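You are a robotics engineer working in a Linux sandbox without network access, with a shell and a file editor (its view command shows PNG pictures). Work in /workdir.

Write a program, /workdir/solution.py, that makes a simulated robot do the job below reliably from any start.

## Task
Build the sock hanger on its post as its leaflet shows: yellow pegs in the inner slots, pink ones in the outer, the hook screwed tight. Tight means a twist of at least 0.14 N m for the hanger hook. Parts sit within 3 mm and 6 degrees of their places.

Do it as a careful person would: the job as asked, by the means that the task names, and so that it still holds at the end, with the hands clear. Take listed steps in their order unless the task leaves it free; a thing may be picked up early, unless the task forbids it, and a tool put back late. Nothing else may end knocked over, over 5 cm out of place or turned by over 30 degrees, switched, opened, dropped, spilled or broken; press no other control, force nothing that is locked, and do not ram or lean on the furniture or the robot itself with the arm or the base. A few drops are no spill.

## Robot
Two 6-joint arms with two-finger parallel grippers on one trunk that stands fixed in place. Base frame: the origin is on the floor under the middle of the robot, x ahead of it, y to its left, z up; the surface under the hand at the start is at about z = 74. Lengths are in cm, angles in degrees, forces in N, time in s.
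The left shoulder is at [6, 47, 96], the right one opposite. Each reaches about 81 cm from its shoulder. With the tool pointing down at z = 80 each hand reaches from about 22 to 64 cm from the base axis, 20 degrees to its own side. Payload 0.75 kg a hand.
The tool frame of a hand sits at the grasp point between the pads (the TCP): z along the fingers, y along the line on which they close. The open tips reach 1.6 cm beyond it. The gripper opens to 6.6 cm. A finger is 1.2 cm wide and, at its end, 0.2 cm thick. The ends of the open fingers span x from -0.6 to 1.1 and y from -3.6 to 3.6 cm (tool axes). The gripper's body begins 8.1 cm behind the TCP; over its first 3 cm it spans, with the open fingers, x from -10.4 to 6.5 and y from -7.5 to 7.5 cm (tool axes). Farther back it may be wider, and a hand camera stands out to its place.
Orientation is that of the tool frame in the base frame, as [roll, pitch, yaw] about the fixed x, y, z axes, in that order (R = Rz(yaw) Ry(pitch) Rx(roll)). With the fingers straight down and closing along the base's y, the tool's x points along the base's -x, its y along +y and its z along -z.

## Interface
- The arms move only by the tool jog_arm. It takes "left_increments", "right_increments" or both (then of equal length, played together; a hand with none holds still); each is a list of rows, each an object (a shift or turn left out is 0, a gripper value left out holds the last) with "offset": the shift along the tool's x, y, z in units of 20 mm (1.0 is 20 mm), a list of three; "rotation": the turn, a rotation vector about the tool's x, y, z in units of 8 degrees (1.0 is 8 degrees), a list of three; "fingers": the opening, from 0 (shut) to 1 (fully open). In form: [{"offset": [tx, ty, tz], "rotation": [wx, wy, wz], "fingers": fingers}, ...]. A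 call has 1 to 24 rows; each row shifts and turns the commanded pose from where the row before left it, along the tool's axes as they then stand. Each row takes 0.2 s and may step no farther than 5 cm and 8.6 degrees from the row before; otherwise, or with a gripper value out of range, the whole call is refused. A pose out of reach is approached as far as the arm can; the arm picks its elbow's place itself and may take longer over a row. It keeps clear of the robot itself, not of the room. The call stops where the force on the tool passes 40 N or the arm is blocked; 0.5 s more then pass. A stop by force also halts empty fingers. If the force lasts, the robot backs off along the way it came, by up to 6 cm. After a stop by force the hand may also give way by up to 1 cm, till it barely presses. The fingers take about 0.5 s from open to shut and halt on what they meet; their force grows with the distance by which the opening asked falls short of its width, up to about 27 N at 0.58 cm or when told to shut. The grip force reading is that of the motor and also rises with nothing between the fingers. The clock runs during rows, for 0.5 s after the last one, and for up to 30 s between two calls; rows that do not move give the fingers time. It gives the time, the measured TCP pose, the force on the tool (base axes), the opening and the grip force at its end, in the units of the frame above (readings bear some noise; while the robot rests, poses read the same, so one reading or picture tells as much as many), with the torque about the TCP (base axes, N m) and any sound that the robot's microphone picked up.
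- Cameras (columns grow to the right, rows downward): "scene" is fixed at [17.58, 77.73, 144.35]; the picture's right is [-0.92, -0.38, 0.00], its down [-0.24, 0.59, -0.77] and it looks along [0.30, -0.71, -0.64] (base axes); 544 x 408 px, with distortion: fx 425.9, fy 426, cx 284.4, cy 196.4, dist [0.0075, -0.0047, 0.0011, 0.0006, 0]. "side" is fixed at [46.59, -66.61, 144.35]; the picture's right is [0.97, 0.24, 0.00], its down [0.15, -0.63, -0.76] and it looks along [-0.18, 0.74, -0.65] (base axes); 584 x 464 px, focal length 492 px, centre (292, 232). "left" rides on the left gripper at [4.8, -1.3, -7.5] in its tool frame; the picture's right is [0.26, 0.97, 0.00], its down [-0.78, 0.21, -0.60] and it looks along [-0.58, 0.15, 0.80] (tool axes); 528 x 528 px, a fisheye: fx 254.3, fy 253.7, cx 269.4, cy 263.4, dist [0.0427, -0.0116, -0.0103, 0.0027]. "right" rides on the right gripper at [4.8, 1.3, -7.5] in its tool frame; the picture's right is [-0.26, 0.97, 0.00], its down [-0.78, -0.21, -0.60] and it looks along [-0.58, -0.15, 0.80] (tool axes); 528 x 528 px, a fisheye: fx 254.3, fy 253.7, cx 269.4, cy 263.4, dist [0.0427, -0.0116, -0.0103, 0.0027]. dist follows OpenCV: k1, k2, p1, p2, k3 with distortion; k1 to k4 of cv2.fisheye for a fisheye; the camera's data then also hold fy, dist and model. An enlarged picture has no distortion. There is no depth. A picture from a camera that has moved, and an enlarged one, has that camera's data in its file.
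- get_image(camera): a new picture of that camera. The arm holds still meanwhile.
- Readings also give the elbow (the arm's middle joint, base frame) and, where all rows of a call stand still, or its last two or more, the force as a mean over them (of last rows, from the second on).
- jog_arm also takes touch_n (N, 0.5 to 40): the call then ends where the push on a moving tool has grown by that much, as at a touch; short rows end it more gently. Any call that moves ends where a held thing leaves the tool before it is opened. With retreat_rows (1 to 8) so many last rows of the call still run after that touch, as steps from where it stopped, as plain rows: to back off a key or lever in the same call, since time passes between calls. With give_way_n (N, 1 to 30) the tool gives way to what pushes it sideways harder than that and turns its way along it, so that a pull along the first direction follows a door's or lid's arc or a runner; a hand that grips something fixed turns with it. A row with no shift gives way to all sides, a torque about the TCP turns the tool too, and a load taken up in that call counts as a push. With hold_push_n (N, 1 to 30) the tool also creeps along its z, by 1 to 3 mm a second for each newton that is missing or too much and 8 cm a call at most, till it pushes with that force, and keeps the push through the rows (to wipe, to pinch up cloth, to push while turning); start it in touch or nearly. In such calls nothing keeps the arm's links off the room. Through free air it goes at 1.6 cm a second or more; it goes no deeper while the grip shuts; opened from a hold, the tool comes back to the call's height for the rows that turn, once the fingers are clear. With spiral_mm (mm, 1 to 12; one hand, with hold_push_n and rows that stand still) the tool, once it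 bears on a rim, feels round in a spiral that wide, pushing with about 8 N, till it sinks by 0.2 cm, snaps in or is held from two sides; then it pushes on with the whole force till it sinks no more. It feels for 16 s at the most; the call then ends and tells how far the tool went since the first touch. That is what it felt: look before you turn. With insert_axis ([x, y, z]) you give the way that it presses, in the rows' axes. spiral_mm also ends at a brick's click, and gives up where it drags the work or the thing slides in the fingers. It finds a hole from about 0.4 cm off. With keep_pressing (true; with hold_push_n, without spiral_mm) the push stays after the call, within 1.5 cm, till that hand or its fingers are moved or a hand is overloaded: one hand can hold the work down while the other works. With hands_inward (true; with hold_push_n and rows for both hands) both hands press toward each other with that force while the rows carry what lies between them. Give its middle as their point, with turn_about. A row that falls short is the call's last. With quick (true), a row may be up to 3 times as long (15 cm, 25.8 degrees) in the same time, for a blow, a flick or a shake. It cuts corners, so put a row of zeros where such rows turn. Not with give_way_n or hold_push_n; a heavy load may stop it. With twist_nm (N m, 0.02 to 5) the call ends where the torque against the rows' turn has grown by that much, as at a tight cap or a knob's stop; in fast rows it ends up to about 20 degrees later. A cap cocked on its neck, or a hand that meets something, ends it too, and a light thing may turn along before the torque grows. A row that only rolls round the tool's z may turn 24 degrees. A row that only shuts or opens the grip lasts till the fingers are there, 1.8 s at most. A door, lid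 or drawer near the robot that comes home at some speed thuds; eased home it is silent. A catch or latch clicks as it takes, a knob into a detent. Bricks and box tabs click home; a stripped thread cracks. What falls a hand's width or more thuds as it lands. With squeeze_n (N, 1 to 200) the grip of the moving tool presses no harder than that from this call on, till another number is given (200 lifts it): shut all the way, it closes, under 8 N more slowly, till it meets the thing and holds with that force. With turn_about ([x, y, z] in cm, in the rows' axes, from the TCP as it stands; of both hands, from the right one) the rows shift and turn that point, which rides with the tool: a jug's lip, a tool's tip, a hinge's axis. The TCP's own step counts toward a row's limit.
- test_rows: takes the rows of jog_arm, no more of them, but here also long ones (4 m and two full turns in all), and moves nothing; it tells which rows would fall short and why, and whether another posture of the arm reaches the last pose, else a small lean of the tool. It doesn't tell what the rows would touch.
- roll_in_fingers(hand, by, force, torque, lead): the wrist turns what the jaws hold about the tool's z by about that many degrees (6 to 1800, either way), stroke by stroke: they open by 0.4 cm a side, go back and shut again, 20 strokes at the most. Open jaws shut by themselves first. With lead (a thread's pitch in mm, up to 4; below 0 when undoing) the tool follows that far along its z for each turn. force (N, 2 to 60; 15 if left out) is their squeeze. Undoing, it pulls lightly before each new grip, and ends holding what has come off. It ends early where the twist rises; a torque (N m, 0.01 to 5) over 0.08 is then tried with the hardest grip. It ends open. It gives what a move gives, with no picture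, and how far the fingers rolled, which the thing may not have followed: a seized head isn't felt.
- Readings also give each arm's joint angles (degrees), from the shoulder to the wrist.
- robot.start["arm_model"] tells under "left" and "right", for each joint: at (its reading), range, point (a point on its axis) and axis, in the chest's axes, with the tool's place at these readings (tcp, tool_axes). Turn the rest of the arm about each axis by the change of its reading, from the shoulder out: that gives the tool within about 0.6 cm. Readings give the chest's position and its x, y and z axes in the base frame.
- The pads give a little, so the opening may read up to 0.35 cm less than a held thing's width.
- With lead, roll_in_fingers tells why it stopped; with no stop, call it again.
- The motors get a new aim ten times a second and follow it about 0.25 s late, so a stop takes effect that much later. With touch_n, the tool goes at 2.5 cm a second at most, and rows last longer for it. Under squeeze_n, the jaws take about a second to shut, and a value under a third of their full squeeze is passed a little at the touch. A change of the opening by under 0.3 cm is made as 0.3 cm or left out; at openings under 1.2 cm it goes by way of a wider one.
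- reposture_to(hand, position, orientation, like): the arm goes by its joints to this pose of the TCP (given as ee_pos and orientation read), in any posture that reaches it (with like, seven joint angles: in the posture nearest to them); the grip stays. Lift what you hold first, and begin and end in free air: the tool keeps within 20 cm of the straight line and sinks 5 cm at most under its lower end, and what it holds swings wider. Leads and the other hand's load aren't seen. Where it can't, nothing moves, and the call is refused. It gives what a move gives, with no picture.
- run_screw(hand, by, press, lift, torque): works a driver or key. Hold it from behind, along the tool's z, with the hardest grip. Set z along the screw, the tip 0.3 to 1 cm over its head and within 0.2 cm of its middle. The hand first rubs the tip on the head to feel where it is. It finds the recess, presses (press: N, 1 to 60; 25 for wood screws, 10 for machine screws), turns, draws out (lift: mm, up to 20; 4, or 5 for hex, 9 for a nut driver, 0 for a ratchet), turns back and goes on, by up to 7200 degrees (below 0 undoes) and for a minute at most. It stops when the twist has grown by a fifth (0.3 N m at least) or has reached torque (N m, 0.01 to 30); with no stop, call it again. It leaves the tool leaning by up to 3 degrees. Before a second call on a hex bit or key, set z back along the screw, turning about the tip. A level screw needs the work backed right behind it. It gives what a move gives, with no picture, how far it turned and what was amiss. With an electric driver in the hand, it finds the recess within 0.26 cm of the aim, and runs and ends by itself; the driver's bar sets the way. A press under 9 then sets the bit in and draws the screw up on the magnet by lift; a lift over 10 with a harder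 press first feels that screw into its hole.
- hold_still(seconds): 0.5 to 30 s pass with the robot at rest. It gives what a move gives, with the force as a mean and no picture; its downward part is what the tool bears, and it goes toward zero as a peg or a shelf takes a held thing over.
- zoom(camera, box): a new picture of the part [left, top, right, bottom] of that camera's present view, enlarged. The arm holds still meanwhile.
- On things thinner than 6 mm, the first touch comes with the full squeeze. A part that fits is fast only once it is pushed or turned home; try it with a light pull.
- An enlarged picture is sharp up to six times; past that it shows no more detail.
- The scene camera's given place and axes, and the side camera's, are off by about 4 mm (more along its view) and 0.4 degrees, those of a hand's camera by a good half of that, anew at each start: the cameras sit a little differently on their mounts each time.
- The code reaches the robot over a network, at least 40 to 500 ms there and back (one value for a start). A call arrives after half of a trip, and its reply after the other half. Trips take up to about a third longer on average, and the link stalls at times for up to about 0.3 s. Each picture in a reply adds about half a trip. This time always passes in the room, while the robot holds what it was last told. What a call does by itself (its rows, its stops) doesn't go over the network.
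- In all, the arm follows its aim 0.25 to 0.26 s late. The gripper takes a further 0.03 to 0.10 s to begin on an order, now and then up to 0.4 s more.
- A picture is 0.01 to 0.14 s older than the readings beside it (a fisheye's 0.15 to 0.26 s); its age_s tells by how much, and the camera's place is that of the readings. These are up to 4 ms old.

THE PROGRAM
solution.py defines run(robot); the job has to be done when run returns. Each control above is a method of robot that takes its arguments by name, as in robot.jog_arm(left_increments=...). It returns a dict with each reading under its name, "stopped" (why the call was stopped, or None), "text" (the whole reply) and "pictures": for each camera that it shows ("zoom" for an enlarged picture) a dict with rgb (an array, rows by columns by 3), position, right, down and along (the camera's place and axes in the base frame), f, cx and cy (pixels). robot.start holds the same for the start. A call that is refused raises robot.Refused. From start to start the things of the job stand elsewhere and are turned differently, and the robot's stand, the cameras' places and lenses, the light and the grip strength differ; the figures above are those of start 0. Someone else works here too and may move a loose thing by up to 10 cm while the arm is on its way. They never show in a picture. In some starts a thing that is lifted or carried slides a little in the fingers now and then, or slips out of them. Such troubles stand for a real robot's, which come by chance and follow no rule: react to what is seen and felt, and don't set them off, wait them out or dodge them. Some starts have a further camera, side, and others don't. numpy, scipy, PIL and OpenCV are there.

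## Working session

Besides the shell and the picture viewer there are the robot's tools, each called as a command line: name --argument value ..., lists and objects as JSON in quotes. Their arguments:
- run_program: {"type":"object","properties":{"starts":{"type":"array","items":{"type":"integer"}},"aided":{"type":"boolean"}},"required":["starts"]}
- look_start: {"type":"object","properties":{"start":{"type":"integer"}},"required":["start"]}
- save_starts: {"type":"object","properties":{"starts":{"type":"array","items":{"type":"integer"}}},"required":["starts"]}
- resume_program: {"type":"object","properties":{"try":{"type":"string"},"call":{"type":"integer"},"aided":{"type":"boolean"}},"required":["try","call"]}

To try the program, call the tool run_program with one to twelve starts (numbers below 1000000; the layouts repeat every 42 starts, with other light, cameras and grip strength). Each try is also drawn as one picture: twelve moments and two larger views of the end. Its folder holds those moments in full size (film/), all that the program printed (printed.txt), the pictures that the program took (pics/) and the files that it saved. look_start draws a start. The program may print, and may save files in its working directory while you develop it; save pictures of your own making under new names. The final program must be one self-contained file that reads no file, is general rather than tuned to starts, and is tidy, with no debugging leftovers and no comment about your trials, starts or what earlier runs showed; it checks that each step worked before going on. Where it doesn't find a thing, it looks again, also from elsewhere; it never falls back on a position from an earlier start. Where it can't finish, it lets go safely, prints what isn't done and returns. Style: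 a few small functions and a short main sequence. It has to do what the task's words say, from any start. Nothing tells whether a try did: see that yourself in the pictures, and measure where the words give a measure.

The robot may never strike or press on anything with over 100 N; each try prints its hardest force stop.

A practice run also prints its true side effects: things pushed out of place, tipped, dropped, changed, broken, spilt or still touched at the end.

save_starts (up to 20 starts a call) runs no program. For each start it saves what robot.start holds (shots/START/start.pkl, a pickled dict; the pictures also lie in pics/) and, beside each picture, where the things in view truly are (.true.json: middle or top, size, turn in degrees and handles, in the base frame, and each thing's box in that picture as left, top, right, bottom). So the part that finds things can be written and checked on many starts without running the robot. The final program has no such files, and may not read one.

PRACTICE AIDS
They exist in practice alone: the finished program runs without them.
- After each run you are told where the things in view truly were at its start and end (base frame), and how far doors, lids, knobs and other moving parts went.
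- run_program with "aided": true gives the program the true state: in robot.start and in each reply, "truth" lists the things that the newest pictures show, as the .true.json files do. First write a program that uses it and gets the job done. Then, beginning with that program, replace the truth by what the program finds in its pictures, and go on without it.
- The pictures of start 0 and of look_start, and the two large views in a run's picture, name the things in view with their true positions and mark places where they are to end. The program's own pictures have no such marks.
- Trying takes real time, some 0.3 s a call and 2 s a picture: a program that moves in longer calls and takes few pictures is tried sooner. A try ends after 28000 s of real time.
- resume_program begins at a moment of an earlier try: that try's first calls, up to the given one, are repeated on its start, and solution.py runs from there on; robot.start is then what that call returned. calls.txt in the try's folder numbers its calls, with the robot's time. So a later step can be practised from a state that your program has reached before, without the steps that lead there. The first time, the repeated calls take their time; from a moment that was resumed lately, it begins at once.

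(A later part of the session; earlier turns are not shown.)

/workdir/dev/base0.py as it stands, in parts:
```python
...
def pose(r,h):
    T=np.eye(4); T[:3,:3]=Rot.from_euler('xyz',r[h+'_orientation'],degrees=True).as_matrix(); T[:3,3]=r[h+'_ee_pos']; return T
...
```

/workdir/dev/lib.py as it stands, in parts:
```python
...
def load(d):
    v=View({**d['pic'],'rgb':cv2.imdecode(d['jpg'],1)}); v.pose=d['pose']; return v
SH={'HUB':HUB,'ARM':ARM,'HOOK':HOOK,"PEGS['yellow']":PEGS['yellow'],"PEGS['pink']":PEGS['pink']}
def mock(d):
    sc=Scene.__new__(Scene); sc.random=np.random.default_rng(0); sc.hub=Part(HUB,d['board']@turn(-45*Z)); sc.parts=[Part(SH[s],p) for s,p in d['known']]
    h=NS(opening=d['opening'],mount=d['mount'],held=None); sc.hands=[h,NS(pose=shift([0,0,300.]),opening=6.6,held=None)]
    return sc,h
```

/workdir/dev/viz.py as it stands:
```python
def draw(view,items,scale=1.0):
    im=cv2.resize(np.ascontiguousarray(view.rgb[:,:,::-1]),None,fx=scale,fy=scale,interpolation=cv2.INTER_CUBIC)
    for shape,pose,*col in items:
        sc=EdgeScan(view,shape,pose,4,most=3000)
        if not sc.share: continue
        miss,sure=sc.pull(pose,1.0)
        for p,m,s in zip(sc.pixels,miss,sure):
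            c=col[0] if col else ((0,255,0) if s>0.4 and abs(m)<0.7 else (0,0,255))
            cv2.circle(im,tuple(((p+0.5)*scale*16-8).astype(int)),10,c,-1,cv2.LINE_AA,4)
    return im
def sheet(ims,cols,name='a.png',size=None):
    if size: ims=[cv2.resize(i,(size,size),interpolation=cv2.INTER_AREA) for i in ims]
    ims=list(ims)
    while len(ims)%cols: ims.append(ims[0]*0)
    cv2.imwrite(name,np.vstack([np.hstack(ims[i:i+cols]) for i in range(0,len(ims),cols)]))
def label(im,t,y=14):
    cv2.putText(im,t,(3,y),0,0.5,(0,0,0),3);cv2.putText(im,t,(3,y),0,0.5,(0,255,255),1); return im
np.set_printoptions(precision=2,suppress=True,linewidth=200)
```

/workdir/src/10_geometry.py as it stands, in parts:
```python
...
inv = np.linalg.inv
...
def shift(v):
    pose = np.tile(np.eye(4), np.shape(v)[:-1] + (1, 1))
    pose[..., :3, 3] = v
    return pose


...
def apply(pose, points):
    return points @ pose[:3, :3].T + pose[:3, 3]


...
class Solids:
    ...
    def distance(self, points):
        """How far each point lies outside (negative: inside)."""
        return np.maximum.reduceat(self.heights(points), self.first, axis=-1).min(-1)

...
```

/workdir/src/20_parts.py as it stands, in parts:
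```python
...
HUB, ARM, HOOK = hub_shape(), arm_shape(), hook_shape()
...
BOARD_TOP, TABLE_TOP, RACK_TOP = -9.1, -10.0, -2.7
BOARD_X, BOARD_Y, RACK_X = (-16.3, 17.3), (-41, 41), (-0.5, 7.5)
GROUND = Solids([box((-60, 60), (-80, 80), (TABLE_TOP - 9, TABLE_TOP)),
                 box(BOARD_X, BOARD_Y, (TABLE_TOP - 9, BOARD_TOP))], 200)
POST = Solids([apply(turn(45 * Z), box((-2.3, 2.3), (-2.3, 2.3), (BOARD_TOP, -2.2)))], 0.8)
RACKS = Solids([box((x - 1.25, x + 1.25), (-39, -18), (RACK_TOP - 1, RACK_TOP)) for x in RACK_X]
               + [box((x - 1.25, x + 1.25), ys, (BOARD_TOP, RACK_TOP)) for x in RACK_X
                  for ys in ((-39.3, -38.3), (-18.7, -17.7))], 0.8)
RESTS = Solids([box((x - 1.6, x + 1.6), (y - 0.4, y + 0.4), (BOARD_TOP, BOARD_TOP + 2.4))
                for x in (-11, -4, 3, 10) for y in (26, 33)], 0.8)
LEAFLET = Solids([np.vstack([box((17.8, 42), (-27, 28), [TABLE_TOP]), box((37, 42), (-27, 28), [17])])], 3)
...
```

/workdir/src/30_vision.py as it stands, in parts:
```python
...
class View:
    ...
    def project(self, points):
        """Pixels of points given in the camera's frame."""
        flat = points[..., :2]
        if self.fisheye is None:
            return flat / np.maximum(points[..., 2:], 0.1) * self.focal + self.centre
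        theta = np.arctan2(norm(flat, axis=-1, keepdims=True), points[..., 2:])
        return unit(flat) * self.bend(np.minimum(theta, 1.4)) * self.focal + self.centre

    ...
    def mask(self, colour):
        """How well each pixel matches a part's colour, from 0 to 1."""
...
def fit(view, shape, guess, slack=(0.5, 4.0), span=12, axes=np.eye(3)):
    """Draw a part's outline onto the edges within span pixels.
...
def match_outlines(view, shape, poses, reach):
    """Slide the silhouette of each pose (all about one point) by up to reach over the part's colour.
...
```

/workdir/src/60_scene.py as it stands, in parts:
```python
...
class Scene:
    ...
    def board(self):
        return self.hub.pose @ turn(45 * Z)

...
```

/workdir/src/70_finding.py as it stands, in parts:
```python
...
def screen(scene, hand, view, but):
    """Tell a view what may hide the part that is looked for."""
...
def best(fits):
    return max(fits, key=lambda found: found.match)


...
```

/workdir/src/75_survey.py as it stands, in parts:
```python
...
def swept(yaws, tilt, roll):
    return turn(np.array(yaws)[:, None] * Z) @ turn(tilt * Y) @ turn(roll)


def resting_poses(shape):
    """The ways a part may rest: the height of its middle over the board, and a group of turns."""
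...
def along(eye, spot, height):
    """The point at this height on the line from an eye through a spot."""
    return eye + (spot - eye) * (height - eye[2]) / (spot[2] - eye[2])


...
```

```bash
cd /workdir && cat build.py dev/hooks.py dev/common.py dev/x11.py dev/x12.py dev/lib.py dev/u6.py dev/lg.sh; cat dev/show.py
```

```text
import glob,sys,base64
args=sys.argv[1:]; state=[a for a in args if a.endswith('.pkl')]; args=[a for a in args if a not in state]
src='\n\n'.join(open(f).read() for f in sorted(glob.glob('src/*.py')))
extra=''.join('\n\n'+open('dev/'+f+'.py').read() for f in args)
if state: extra+='\nimport base64\nSTATE=pickle.loads(base64.b64decode(%r))\n'%base64.b64encode(open(state[0],'rb').read())
open('solution.py','w').write(src+extra); compile(src+extra,'solution.py','exec')
import pickle,time,traceback
np.set_printoptions(precision=2,suppress=True,linewidth=250)
LOG=open('log.txt','w'); DUMP=[]; TRUTH=[None]; NOW=[0.0]
def say(*a): print('%6.1f'%NOW[0],*a,file=LOG,flush=True)
def pp(T): return '%s %s'%(T[:3,3],rotvec(T).round(1))
_jog=Hand.jog
def jog(self,rows,**o):
    r=_jog(self,rows,**o); NOW[0]=self.reply['t']; T=self.pose_at(self.target)
    say(self.name[0],len(rows),o or '','q',self.joints.round(),'p',self.pose[:3,3],'err',self.pose[:3,3]-T[:3,3],'lag',self.aim-self.reading,'F',self.reply[self.name+'_ft_force'],self.reply[self.name+'_moment'],'w',self.opening,r or '')
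    if o or r: say('   TEXT',[l for l in self.reply['text'].split('\n') if not any(k in l for k in('_ee_pos','_orientation','_ft_force','_moment','_grip_','_joint angles','_elbow','chest ')) and not l.startswith('t:')])
    return r
Hand.jog=jog
class Tap:
    def __init__(s,robot): s.__dict__.update(r=robot,n=0,pics=0,start=robot.start,Refused=robot.Refused); TRUTH[0]=robot.start.get('truth')
    def __getattr__(s,k):
        f=getattr(s.r,k)
        def g(**a):
            r=f(**a); s.n+=1
            if r.get('pictures'): s.pics+=1; TRUTH[0]=r.get('truth'); s.last=list(r['pictures'].values())[0]
            return r
        return g
_look=Hand.look
def look(self,points=None):
    v=_look(self,points); v.id=len(DUMP); v.hand=self.name
    DUMP.append(dict(hand=self.name,pic={k:x for k,x in self.robot.last.items() if k!='rgb'},jpg=cv2.imencode('.png',v.rgb)[1],pose=v.pose,mount=self.mount,opening=self.opening,truth=TRUTH[0],call=self.robot.n,t=NOW[0],fits=[]))
    say('LOOK',v.id,self.name,'call',self.robot.n); return v
Hand.look=look
def dump(): pickle.dump(DUMP,open('views.pkl','wb'))
def truth(name): return [t for t in TRUTH[0] or [] if name in t['name']]
def sname(s): return {HUB:'HUB',ARM:'ARM',HOOK:'HOOK',PEGS['yellow']:"PEGS['yellow']",PEGS['pink']:"PEGS['pink']"}.get(s)
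LASTFIT=[]
_fit=fit
def fit(view,shape,pose,*a,**k):
    f=_fit(view,shape,pose,*a,**k); LASTFIT.append(f); return f
_locate=locate
def locate(scene,hand,view,part,*a,**k):
    LASTFIT.clear(); r=_locate(scene,hand,view,part,*a,**k); f=max(LASTFIT,key=lambda f:f.match)
    DUMP[view.id]['fits'].append((sname(part.shape),f.pose,f.match,f.share,inv(view.pose)@part.pose)); T=view.pose@f.pose; m=part.shape.middle
    say('  locate',sname(part.shape),'n',len(LASTFIT),'m %.2f s %.2f'%(f.match,f.share),'mid',apply(T,m),'moved',apply(T,m)-apply(part.pose,m),rotvec(T@inv(part.pose)).round(1),'' if r is not None else 'REJECTED'); return r
SHAPES={'HUB':HUB,'ARM':ARM,'HOOK':HOOK,"PEGS['yellow']":PEGS['yellow'],"PEGS['pink']":PEGS['pink']}
import io
class _P(pickle.Pickler):
    def persistent_id(s,o):
        if isinstance(o,Shape): return 'S'+sname(o)
        if isinstance(o,Tap): return 'robot'
        if isinstance(o,View): return 'view'
        if isinstance(o,Scene): return None
def _state(o): return o.__dict__
def checkpoint(scene,tag='',**extra):
    r=scene.hands[0].robot; allp=[scene.hub]+scene.parts
    def enc(v):
        if isinstance(v,Part): return ('#part',allp.index(v))
        if isinstance(v,Shape): return ('#shape',sname(v))
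        if isinstance(v,Hand): return ('#hand',scene.hands.index(v))
        if isinstance(v,Grasp): return ('#grasp',dict(v.__dict__))
        if isinstance(v,(list,tuple)): return ('#seq',type(v)==list,[enc(x) for x in v])
        if isinstance(v,dict): return ('#dict',[(enc(k),enc(x)) for k,x in v.items()])
        return v
    E=lambda o,skip=():{k:enc(v) for k,v in o.__dict__.items() if k not in skip}
    st=dict(parts=[E(p) for p in allp],hands=[E(h,('robot','lens','reply')) for h in scene.hands],lens=[{k:x for k,x in h.lens.__dict__.items() if k not in('rgb','image','masks','screens')} for h in scene.hands],scene=E(scene,('hands','hub','parts')),extra={k:enc(v) for k,v in extra.items()},n=r.n)
    pickle.dump(st,open('state_%d.pkl'%r.n,'wb')); say('CHECKPOINT',r.n,tag)
def restore(robot,st):
    scene=Scene.__new__(Scene); robot.n=st['n']; allp=[Part.__new__(Part) for _ in st['parts']]; scene.hands=[Hand.__new__(Hand) for _ in range(2)]
    def dec(v):
        if isinstance(v,tuple) and v and isinstance(v[0],str):
            if v[0]=='#part': return allp[v[1]]
            if v[0]=='#shape': return SHAPES[v[1]]
            if v[0]=='#hand': return scene.hands[v[1]]
            if v[0]=='#grasp': g=Grasp.__new__(Grasp); g.__dict__.update(v[1]); return g
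            if v[0]=='#seq': return (list if v[1] else tuple)(dec(x) for x in v[2])
            if v[0]=='#dict': return {dec(k):dec(x) for k,x in v[1]}
        return v
    for o,d in zip(allp+scene.hands+[scene],st['parts']+st['hands']+[st['scene']]): o.__dict__.update({k:dec(v) for k,v in d.items()})
    scene.hub,scene.parts=allp[0],allp[1:]
    for h,l in zip(scene.hands,st['lens']):
        h.robot=robot; h.lens=View.__new__(View); h.lens.__dict__.update(l,rgb=np.zeros((528,528,3),np.uint8)); h.update(robot.start)
    return scene,{k:dec(v) for k,v in st['extra'].items()}
STATE=None
_sight=sight_goal
def sight_goal(scene,hand,target,seat,*a,**k):
    goal=_sight(scene,hand,target,seat,*a,**k); part=hand.held
    if goal is not None and part:
        rel=inv(goal)@part.pose; c=np.array([2.1,0,-2]) if part.shape is ARM else -DEPTH[part.shape]*Z if part.shape is not HOOK else 0*Z
        say('REL',apply(rel,c)-c,rotvec(rel).round(1),'grip',pp(hand.grip),'goal',goal[:3,3],rotvec(goal@inv(target.pose@seat)).round(1))
    return goal
_flook=Fitting.look
def flook(self):
    r=_flook(self); say('FIT past',r[0][:2],'h %.2f'%r[1],'F',self.hand.reply[self.hand.name+'_ft_force']); return r
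Fitting.look=flook
_identify=identify
def identify(scene,view,shape,spot):
    LASTFIT.clear(); t0=time.process_time(); r=_identify(scene,view,shape,spot); d=DUMP[-1]; fs=sorted(LASTFIT,key=lambda f:-f.match)
    f=fs[0] if r is None else min(fs,key=lambda f:sum(gap(d['pose']@f.pose,r)))
    d['fits'].append((sname(shape),f.pose,f.match,f.share,None)); d['spot']=spot; d['board']=scene.board; d['known']=[(sname(p.shape),p.pose) for p in scene.parts]; d['ok']=r is not None
    T=d['pose']@f.pose; c=apply(T,shape.middle); ts=truth({ARM:'hanger arm',HOOK:'hook'}.get(shape,shape.colour+' peg')); t=min(ts,key=lambda t:norm(c-t['centre']),default=None)
    say('IDENT',len(DUMP)-1,sname(shape),'m %.2f s %.2f'%(f.match,f.share),c,'tilt %.0f'%angle(T[:3,2],Z),'OK' if r is not None else 'NONE','true',t and (c-t['centre'],t['tilt']),'cpu %.1f'%(time.process_time()-t0)); return r
def true_all():
    return {t['name']+str(t['centre']):t for d in DUMP for t in d['truth'] or []}
def A(c,yaw,tilt): return shift(np.array(c))@turn(yaw*Z)@turn(tilt*Y)@shift(-ARM.middle)
def direct(scene,part,goals):
    out=[]
    for hand in scene.hands:
        for g in GRASPS[part.shape]:
            if g.awkward<9 and (c:=pick_cost(scene,hand,part,g))<np.inf:
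                c2,k=best_goal(scene,hand,part,g,goals)
                if c2<np.inf: out.append((c+c2+(part.shape is ARM and g.pose[0,0]>0),hand,g,k))
    say('plans',len(out)); return min(out,key=lambda o:o[0])
def verify(scene,hand,part,target):
    view=hand.look(np.vstack([around(part,0.5),around(target,0.5)])); p=locate(scene,hand,view,part,1.0); t=locate(scene,hand,view,target,1.0)
    if p is not None and t is not None: say('REL seated',pp(inv(t)@p))

def run(robot):
    robot=Tap(robot); scene,_=restore(robot,STATE)
    try:
        arms=scene.parts[:4]
        for part,k in ((arms[1],3),(arms[2],2)):
            seat=turn(90*k*Z)
            c,hand,g,k=direct(scene,part,scene.hub.pose@np.array([seat])); say('REL PLAN',c,hand.name,pp(g.pose),pp(seat))
            take(scene,hand,part,g); insert(scene,hand,scene.hub,seat); release(scene,hand,g.width); part.pose=scene.hub.pose@seat; verify(scene,hand,part,scene.hub)
        scene.park(hand); checkpoint(scene)
        hook=scene.parts[4]
        seats=[shift(Z)@turn(30*k*Z) for k in range(12)]
        c,hand,g,k=direct(scene,hook,scene.hub.pose@np.array(seats)); say('REL PLAN',c,hand.name,pp(g.pose),pp(seats[k]))
        take(scene,hand,hook,g); checkpoint(scene,seat=seats[k],g=g,hand=hand)
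        scene.travel(hand,hand.joints_for(shift(5*Z)@scene.hub.pose@seats[k]@inv(hand.grip)))
        sight_goal(scene,hand,scene.hub,seats[k]); checkpoint(scene,seat=seats[k],g=g,hand=hand)
    except Exception: say(traceback.format_exc()); print('EXC')
    finally: dump()
def run(robot):
    robot=Tap(robot); scene=Scene(robot)
    try:
        for hand in scene.hands[::-1]: scene.park(hand)
        find_hub(scene); calibrate(scene); say('hub',pp(scene.hub.pose))
        survey(scene,apply(scene.board,np.array([[0,25,BOARD_TOP],[-2,-27,BOARD_TOP]])))
        for hand in scene.hands[::-1]: scene.park(hand)
        say('SURVEY missing',[sname(s) for s in missing(scene)],'cpu',time.process_time()); checkpoint(scene)
        pickle.dump(robot.start['truth'],open('truth.pkl','wb'))
    except Exception: say(traceback.format_exc()); print('EXC')
    finally: dump()
exec(open('dev/env.py').read())
from types import SimpleNamespace as NS
def load(d):
    v=View({**d['pic'],'rgb':cv2.imdecode(d['jpg'],1)}); v.pose=d['pose']; return v
SH={'HUB':HUB,'ARM':ARM,'HOOK':HOOK,"PEGS['yellow']":PEGS['yellow'],"PEGS['pink']":PEGS['pink']}
def mock(d):
    sc=Scene.__new__(Scene); sc.random=np.random.default_rng(0); sc.hub=Part(HUB,d['board']@turn(-45*Z)); sc.parts=[Part(SH[s],p) for s,p in d['known']]
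    h=NS(opening=d['opening'],mount=d['mount'],held=None); sc.hands=[h,NS(pose=shift([0,0,300.]),opening=6.6,held=None)]
    return sc,h
exec(open('dev/show.py').read().split("if __name__")[0])
from types import SimpleNamespace as NS
SH={'HUB':HUB,'ARM':ARM,'HOOK':HOOK,"PEGS['yellow']":PEGS['yellow'],"PEGS['pink']":PEGS['pink']}
def mock(d):
    sc=Scene.__new__(Scene); sc.random=np.random.default_rng(0); sc.hub=Part(HUB,d['board']@turn(-45*Z)); sc.parts=[Part(SH[s],p) for s,p in d['known']]
    h=NS(opening=d['opening'],mount=d['mount'],held=None); sc.hands=[h,NS(pose=shift([0,0,300.]),opening=6.6,held=None)]
    return sc,h
if __name__=='__main__':
  ims=[]; only=sys.argv[2] if len(sys.argv)>2 else ''
  for run in sorted(glob.glob(sys.argv[1])):
    D=pickle.load(open(run+'/views.pkl','rb')); TT=[t for d in D for t in d['truth'] or []]
    for i,d in enumerate(D):
        if 'spot' not in d or only not in d['fits'][0][0]: continue
        sc,h=mock(d); v=load(d); shape=SH[d['fits'][0][0]]; screen(sc,h,v,None); t0=time.time()
        SURE=0.3; T=identify(sc,v,shape,d['spot'])
        if T is None: print(run[-8:],i,'none'); continue
        f=fit(v,shape,inv(v.pose)@T,span=3); c=apply(T,shape.middle); name={ARM:'hanger arm',HOOK:'hook'}.get(shape,shape.colour+' peg')
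        t=min([t for t in TT if name in t['name']],key=lambda t:norm(c-t['centre']))
        print(run[-8:],i,name,'m %.2f s %.2f'%(f.match,f.share),c-t['centre'],'tilt %.0f'%angle(T[:3,2],Z),t['tilt'],'%.1fs'%(time.time()-t0))
        ims.append(label(draw(v,[(shape,f.pose)]),'%s %d %.2f'%(run[-8:],i,f.match)))
  sheet(ims[:24],6,size=320)
#!/bin/bash
# usage: lg.sh RUN pattern [width]
grep -hE "$2" $1/log.txt | sed -e 's/ \+/ /g' -e 's/\[ /[/g' -e 's/ \]/]/g' | cut -c1-${3:-170}
exec(open('dev/env.py').read())
def load(d):
    v=View({**d['pic'],'rgb':cv2.imdecode(d['jpg'],1)}); v.pose=d['pose']; return v
if __name__=='__main__':
    D=pickle.load(open(sys.argv[1]+'/views.pkl','rb')); ids=eval(sys.argv[2]) if len(sys.argv)>2 else range(len(D))
    ims=[]
    for i in ids:
        v=load(D[i]); im=draw(v,[(eval(s),p) for s,p,*_ in D[i]['fits']]); label(im,'%d %s t%.0f '%(i,D[i]['hand'],D[i]['t'])+' '.join('%.2f/%.2f'%f[2:4] for f in D[i]['fits'])); ims.append(im)
    cols=int(sys.argv[3]) if len(sys.argv)>3 else 6
    sheet(ims,cols,size=min(528,1920//cols))
```

View /workdir/start0/pics/000_scene.png

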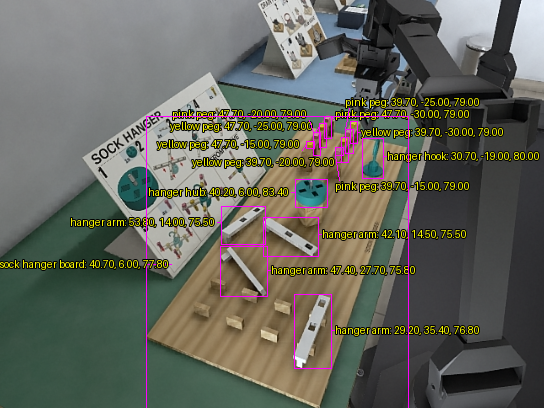

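View /workdir/a.png

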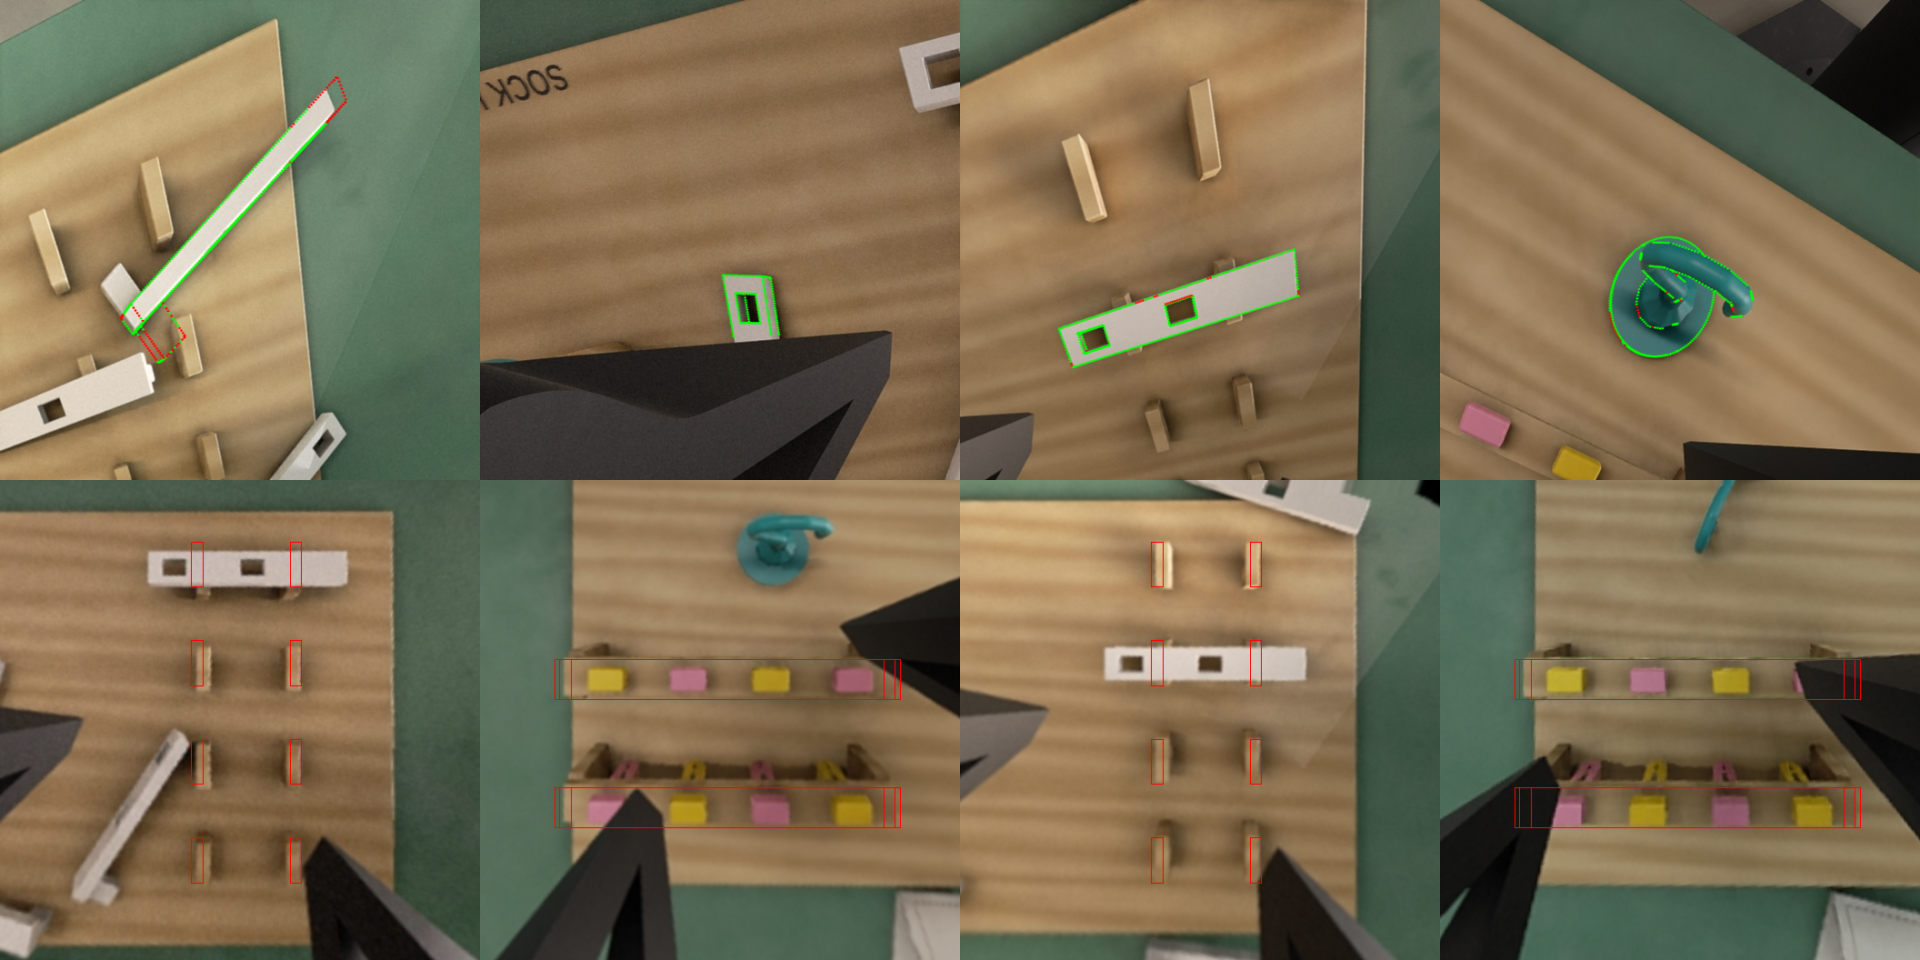

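```bash
cd /workdir && python - <<'E'
import re
s=open('src/20_parts.py').read()
s=s.replace("BOARD_X, BOARD_Y, RACK_X = (-16.3, 17.3), (-41, 41), (-0.5, 7.5)","BOARD_X, BOARD_Y, RACK_X = (-16.3, 17.3), (-39, 39), (-0.5, 7.5)")
s=s.replace("(-39, -18), (RACK_TOP - 1","(-38.7, -18.4), (RACK_TOP - 1").replace("((-39.3, -38.3), (-18.7, -17.7))","((-38.7, -37.7), (-19.4, -18.4))")
s=s.replace("for x in (-11, -4, 3, 10) for y in (26, 33)]","for x in (-10.8, -3.8, 3.2, 10.2) for y in (26.3, 32.8)]")
open('src/20_parts.py','w').write(s)
E
cat dev/env.py; cat > dev/u8.py <<'E'
exec(open('dev/lib.py').read())
ims=[]
for run,i in (('runs/019_start2',21),('runs/019_start4',21),('runs/019_start4',19)):
    D=pickle.load(open(run+'/views.pkl','rb')); d=D[i]; sc,h=mock(d); v=load(d); shape=SH[d['fits'][0][0]]; screen(sc,h,v,None); spot=d['spot']
    groups = [shift(along(v.pose[:3, 3], spot, sc.board[2, 3] + BOARD_TOP + height)) @ turns @ shift(-shape.middle) for height, turns in resting_poses(shape)]
    starts = sorted((match_outlines(v, shape, inv(v.pose) @ poses, 4) for poses in groups), key=lambda s: -s[0])
    fs=[fit(v,shape,p,(1.5,10),32) for s,p in starts]
    for (s,p),f in zip(starts,fs):
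        corners = apply(inv(sc.board) @ v.pose @ f.pose, shape.extent)
        print(i,'%.1f'%s,'m %.2f s %.2f'%(f.match,f.share),'low %.2f'%GROUND.distance(corners).min())
    ims.append(label(draw(v,[(shape,starts[0][1])]),'start')); ims.append(label(draw(v,[(shape,best(fs).pose)]),'best'))
    ims.append(cv2.cvtColor((v.mask(shape.colour)*255).astype(np.uint8),cv2.COLOR_GRAY2RGB))
sheet(ims,6,size=320)
E
python dev/u8.py
```

```text
import glob,pickle,time,json,sys
for f in sorted(glob.glob('src/*.py'))+['dev/viz.py']: exec(compile(open(f).read(),f,'exec'))
def P(r,h):
    T=shift(r[h+'_ee_pos']); T[:3,:3]=Rotation.from_euler('xyz',r[h+'_orientation'],degrees=True).as_matrix(); return T
21 19.6 m 0.50 s 0.96 low -2.13
21 19.2 m 0.43 s 0.95 low -1.90
21 9.7 m 0.51 s 0.96 low -2.14
21 9.2 m 0.46 s 0.98 low -2.18
21 8.4 m 0.44 s 0.95 low -1.85
21 7.5 m 0.47 s 0.98 low -2.02
21 7.1 m 0.51 s 0.90 low -3.32
21 7.0 m 0.45 s 0.98 low -2.17
21 6.8 m 0.39 s 0.98 low -1.99
21 6.7 m 0.44 s 0.98 low -2.35
21 6.5 m 0.28 s 0.94 low -2.60
21 5.9 m 0.31 s 0.99 low -2.57
21 5.0 m 0.32 s 0.89 low 0.20
21 12.0 m 0.66 s 0.91 low -2.74
21 11.2 m 0.68 s 0.93 low -2.88
21 4.1 m 0.68 s 0.93 low -2.88
21 3.8 m 0.60 s 0.92 low -3.02
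21 3.7 m 0.58 s 0.90 low -2.25
21 1.3 m 0.37 s 0.88 low -2.45
21 0.8 m 0.67 s 0.93 low -2.88
21 0.3 m 0.39 s 0.92 low -0.65
21 0.1 m 0.50 s 0.96 low -2.86
21 0.0 m 0.60 s 0.96 low -2.83
21 -0.5 m 0.30 s 0.93 low -3.30
21 -0.5 m 0.50 s 0.97 low -2.71
21 -2.2 m 0.39 s 0.90 low -4.50
19 15.6 m 0.51 s 0.92 low -0.28
19 14.6 m 0.59 s 0.92 low -0.83
19 9.8 m 0.61 s 0.99 low 1.68
19 7.9 m 0.61 s 0.92 low 1.49
19 7.6 m 0.56 s 1.00 low 0.99
19 7.4 m 0.61 s 1.00 low 1.25
19 7.3 m 0.60 s 1.00 low 0.88
19 7.2 m 0.64 s 0.93 low 1.10
19 2.7 m 0.42 s 1.00 low -2.62
19 2.2 m 0.33 s 0.90 low -2.53
19 1.2 m 0.41 s 1.00 low -2.84
19 1.0 m 0.30 s 1.00 low -2.30
19 0.9 m 0.27 s 0.97 low -0.50
19 -0.4 m 0.33 s 0.96 low -3.56
19 -0.5 m 0.27 s 0.92 low -3.16
19 -2.3 m 0.31 s 0.94 low -1.52
```

View /workdir/a.png

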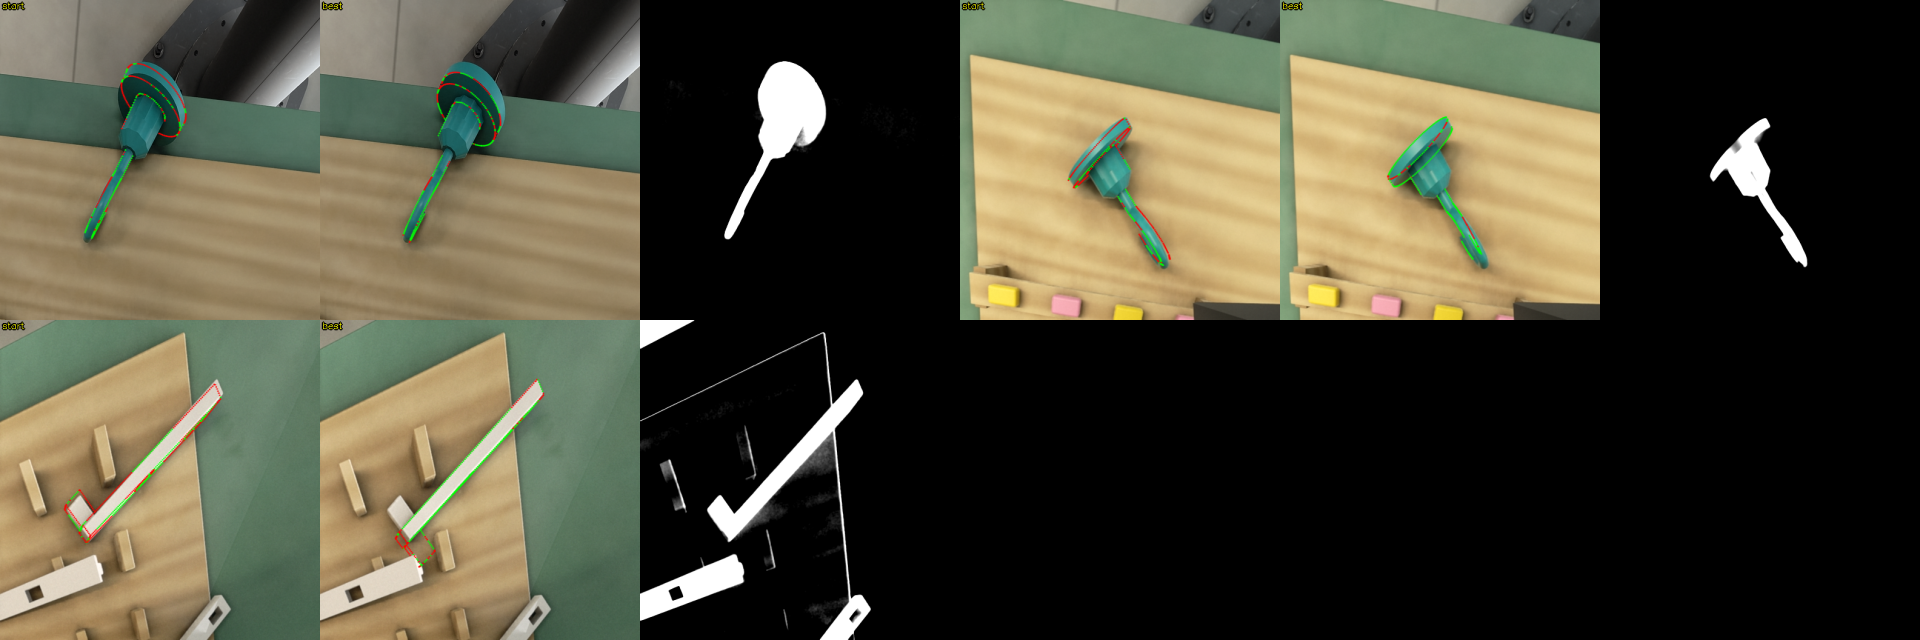

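```bash
cd /workdir && cat dev/viz.py; cat > dev/u8.py <<'E'
exec(open('dev/lib.py').read())
ims=[]
for run,i in (('runs/019_start2',21),('runs/019_start4',21),('runs/019_start4',19)):
    D=pickle.load(open(run+'/views.pkl','rb')); d=D[i]; sc,h=mock(d); v=load(d); shape=SH[d['fits'][0][0]]
    print([ (t['name'],t['centre'],t.get('size'),t.get('tilt')) for t in d['truth'] if ('hook' if shape is HOOK else 'arm') in t['name']], v.pose[:3,3], d['board'][:3,3])
    m=(v.mask(shape.colour)>0.9).astype(np.uint8); c=v.project(apply(inv(v.pose),d['spot'])); c=c.astype(int)
    r=170; x0,y0=np.clip(c-r,0,528-2*r)
    ims.append(cv2.resize(v.rgb[y0:y0+2*r,x0:x0+2*r],(660,660),interpolation=cv2.INTER_CUBIC))
sheet(ims,3,size=660)
E
python dev/u8.py; ls runs/007*/pics | head -30
```

```text
def draw(view,items,scale=1.0):
    im=cv2.resize(np.ascontiguousarray(view.rgb[:,:,::-1]),None,fx=scale,fy=scale,interpolation=cv2.INTER_CUBIC)
    for shape,pose,*col in items:
        sc=EdgeScan(view,shape,pose,4,most=3000)
        if not sc.share: continue
        miss,sure=sc.pull(pose,1.0)
        for p,m,s in zip(sc.pixels,miss,sure):
            c=col[0] if col else ((0,255,0) if s>0.4 and abs(m)<0.7 else (0,0,255))
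            cv2.circle(im,tuple(((p+0.5)*scale*16-8).astype(int)),10,c,-1,cv2.LINE_AA,4)
    return im
def sheet(ims,cols,name='a.png',size=None):
    if size: ims=[cv2.resize(i,(size,size),interpolation=cv2.INTER_AREA) for i in ims]
    ims=list(ims)
    while len(ims)%cols: ims.append(ims[0]*0)
    cv2.imwrite(name,np.vstack([np.hstack(ims[i:i+cols]) for i in range(0,len(ims),cols)]))
def label(im,t,y=14):
    cv2.putText(im,t,(3,y),0,0.5,(0,0,0),3);cv2.putText(im,t,(3,y),0,0.5,(0,255,255),1); return im
np.set_printoptions(precision=2,suppress=True,linewidth=200)
[('hanger hook', [36.6, -30.0, 77.2], [5.6, 5.6, 10.2], 85)] [ 45.21 -32.44 105.15] [50.31 -4.29 84.51]
[('hanger hook', [37.4, -30.7, 77.5], [5.6, 5.6, 10.2], 92)] [ 39.99 -32.57 105.4 ] [45.13 -4.4  84.53]
[('hanger arm', [35.1, 31.4, 76.0], [13.7, 2.2, 3.0], 90), ('hanger arm', [52.7, 32.2, 75.8], [13.7, 2.2, 3.0], 17), ('hanger arm', [52.6, 13.8, 75.5], [13.7, 2.2, 3.0], 9), ('hanger arm', [41.8, 19.3, 76.1], [13.7, 2.2, 3.0], 14)] [ 42.68  22.31 105.22] [45.13 -4.4  84.53]
000_left.json
000_left.png
000_right.json
000_right.png
000_scene.json
000_scene.png
000_side.json
000_side.png
002_zoom.json
002_zoom.png
004_zoom.json
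004_zoom.png
006_zoom.json
006_zoom.png
009_zoom.json
009_zoom.png
012_zoom.json
012_zoom.png
013_right.json
013_right.png
017_zoom.json
017_zoom.png
019_zoom.json
019_zoom.png
022_zoom.json
022_zoom.png
025_zoom.json
025_zoom.png
026_right.json
026_right.png
```

View /workdir/a.png

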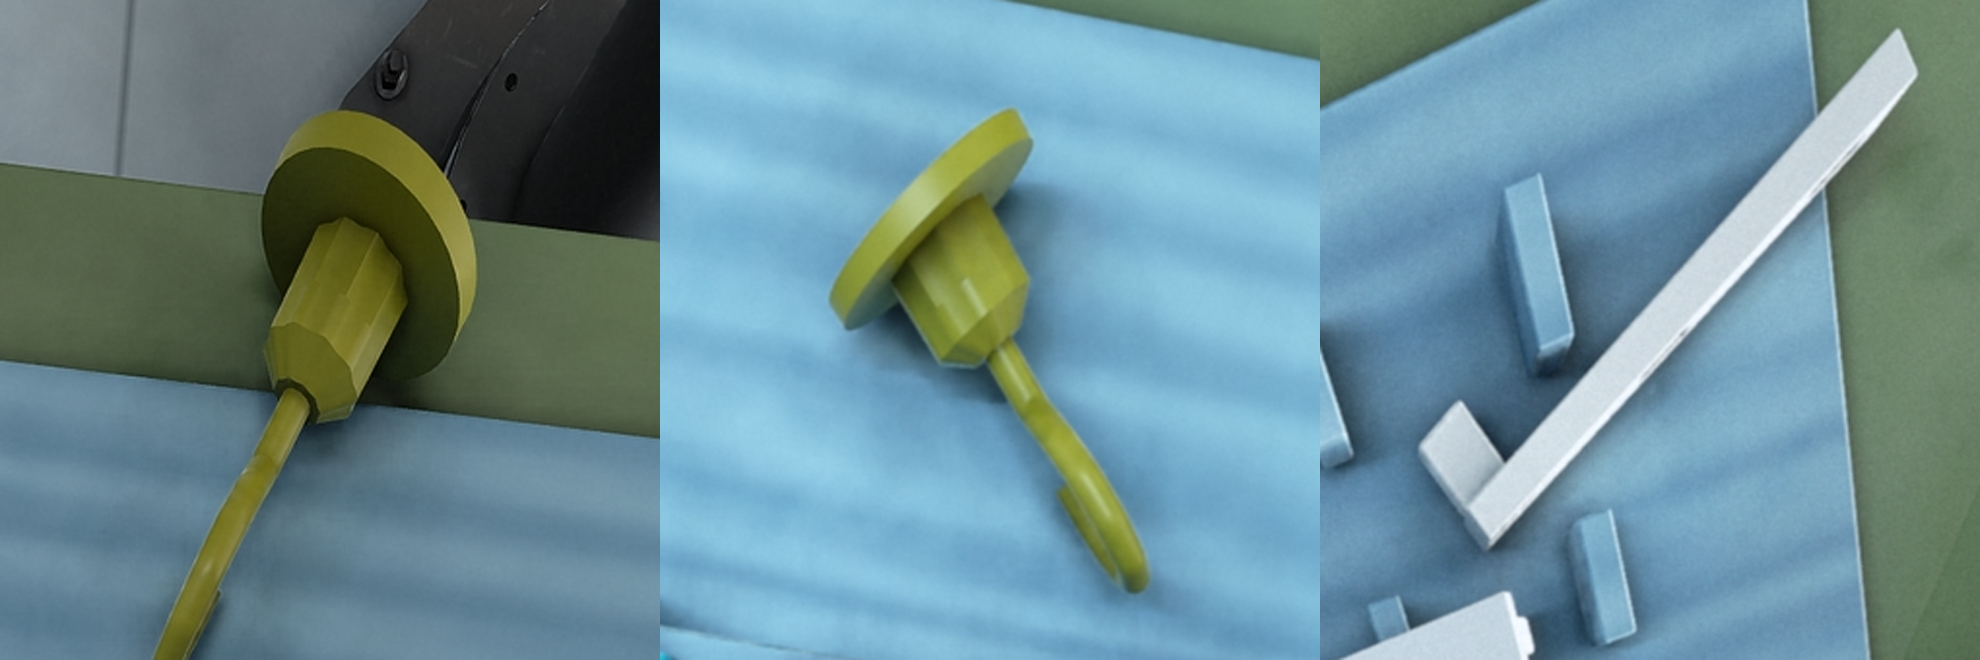

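```bash
cd /workdir && cat > dev/u9.py <<'E'
exec(open('dev/lib.py').read())
items=[]
for run in sorted(glob.glob('runs/01[89]_*')):
    D=pickle.load(open(run+'/views.pkl','rb'))
    for i,d in enumerate(D):
        for f in d['fits']:
            if f[0]=='HOOK': items.append((run,i,f[2],f[3])); print(run,i,'%.2f %.2f'%f[2:4])
ims=[]
for run,i in (('runs/019_start2',21),('runs/019_start4',21)):
    D=pickle.load(open(run+'/views.pkl','rb')); d=D[i]; sc,h=mock(d); v=load(d); screen(sc,h,v,None)
    t=[t for t in d['truth'] if 'hook' in t['name']][0]; print(t)
    groups=[shift(np.array(t['centre'])+0.3*Z)@swept(range(0,360,6),t['tilt'],roll*Z)@shift(-HOOK.middle) for roll in range(0,360,15)]
    starts = sorted((match_outlines(v, HOOK, inv(v.pose) @ poses, 2) for poses in groups), key=lambda s: -s[0])
    fs=[fit(v,HOOK,p,(0.3,5),16) for s,p in starts[:4]]
    for (s,p),f in zip(starts,fs): print('%.1f %.2f'%(s,f.match),apply(v.pose@f.pose,HOOK.middle)-t['centre'])
    for p in (starts[0][1],best(fs).pose):
        im=draw(v,[(HOOK,p)],2); c=(v.project(apply(p,HOOK.middle))*2).astype(int); r=330; x0,y0=np.clip(c-r,0,1056-2*r); ims.append(im[y0:y0+2*r,x0:x0+2*r])
sheet(ims,4,size=500)
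E
python dev/u9.py
```

```text
runs/018_start0 18 0.16 0.99
runs/018_start0 19 0.13 0.95
runs/018_start0 20 0.21 0.48
runs/018_start0 21 0.35 0.99
runs/019_start0 22 0.60 0.93
runs/019_start2 21 0.56 0.96
runs/019_start2 32 0.41 0.94
runs/019_start2 36 0.62 0.91
runs/019_start2 42 0.73 1.00
runs/019_start4 21 0.76 0.91
{'name': 'hanger hook', 'centre': [36.6, -30.0, 77.2], 'size': [5.6, 5.6, 10.2], 'yaw': 157.0, 'tilt': 85, 'foot_top_z': [74.0, 80.4]}
18.2 0.78 [ 0.01 -0.11  0.08]
18.1 0.73 [ 0.01 -0.13  0.07]
15.8 0.67 [-0.01 -0.08  0.02]
14.6 0.78 [ 0.01 -0.12  0.09]
{'name': 'hanger hook', 'centre': [37.4, -30.7, 77.5], 'size': [5.6, 5.6, 10.2], 'yaw': 46.0, 'tilt': 92, 'foot_top_z': [74.6, 80.5]}
10.0 0.77 [-0.37 -0.54  0.01]
9.9 0.51 [-0.43 -0.51  0.07]
9.8 0.48 [-0.47 -0.58  0.1 ]
9.7 0.76 [-0.38 -0.52  0.02]
```

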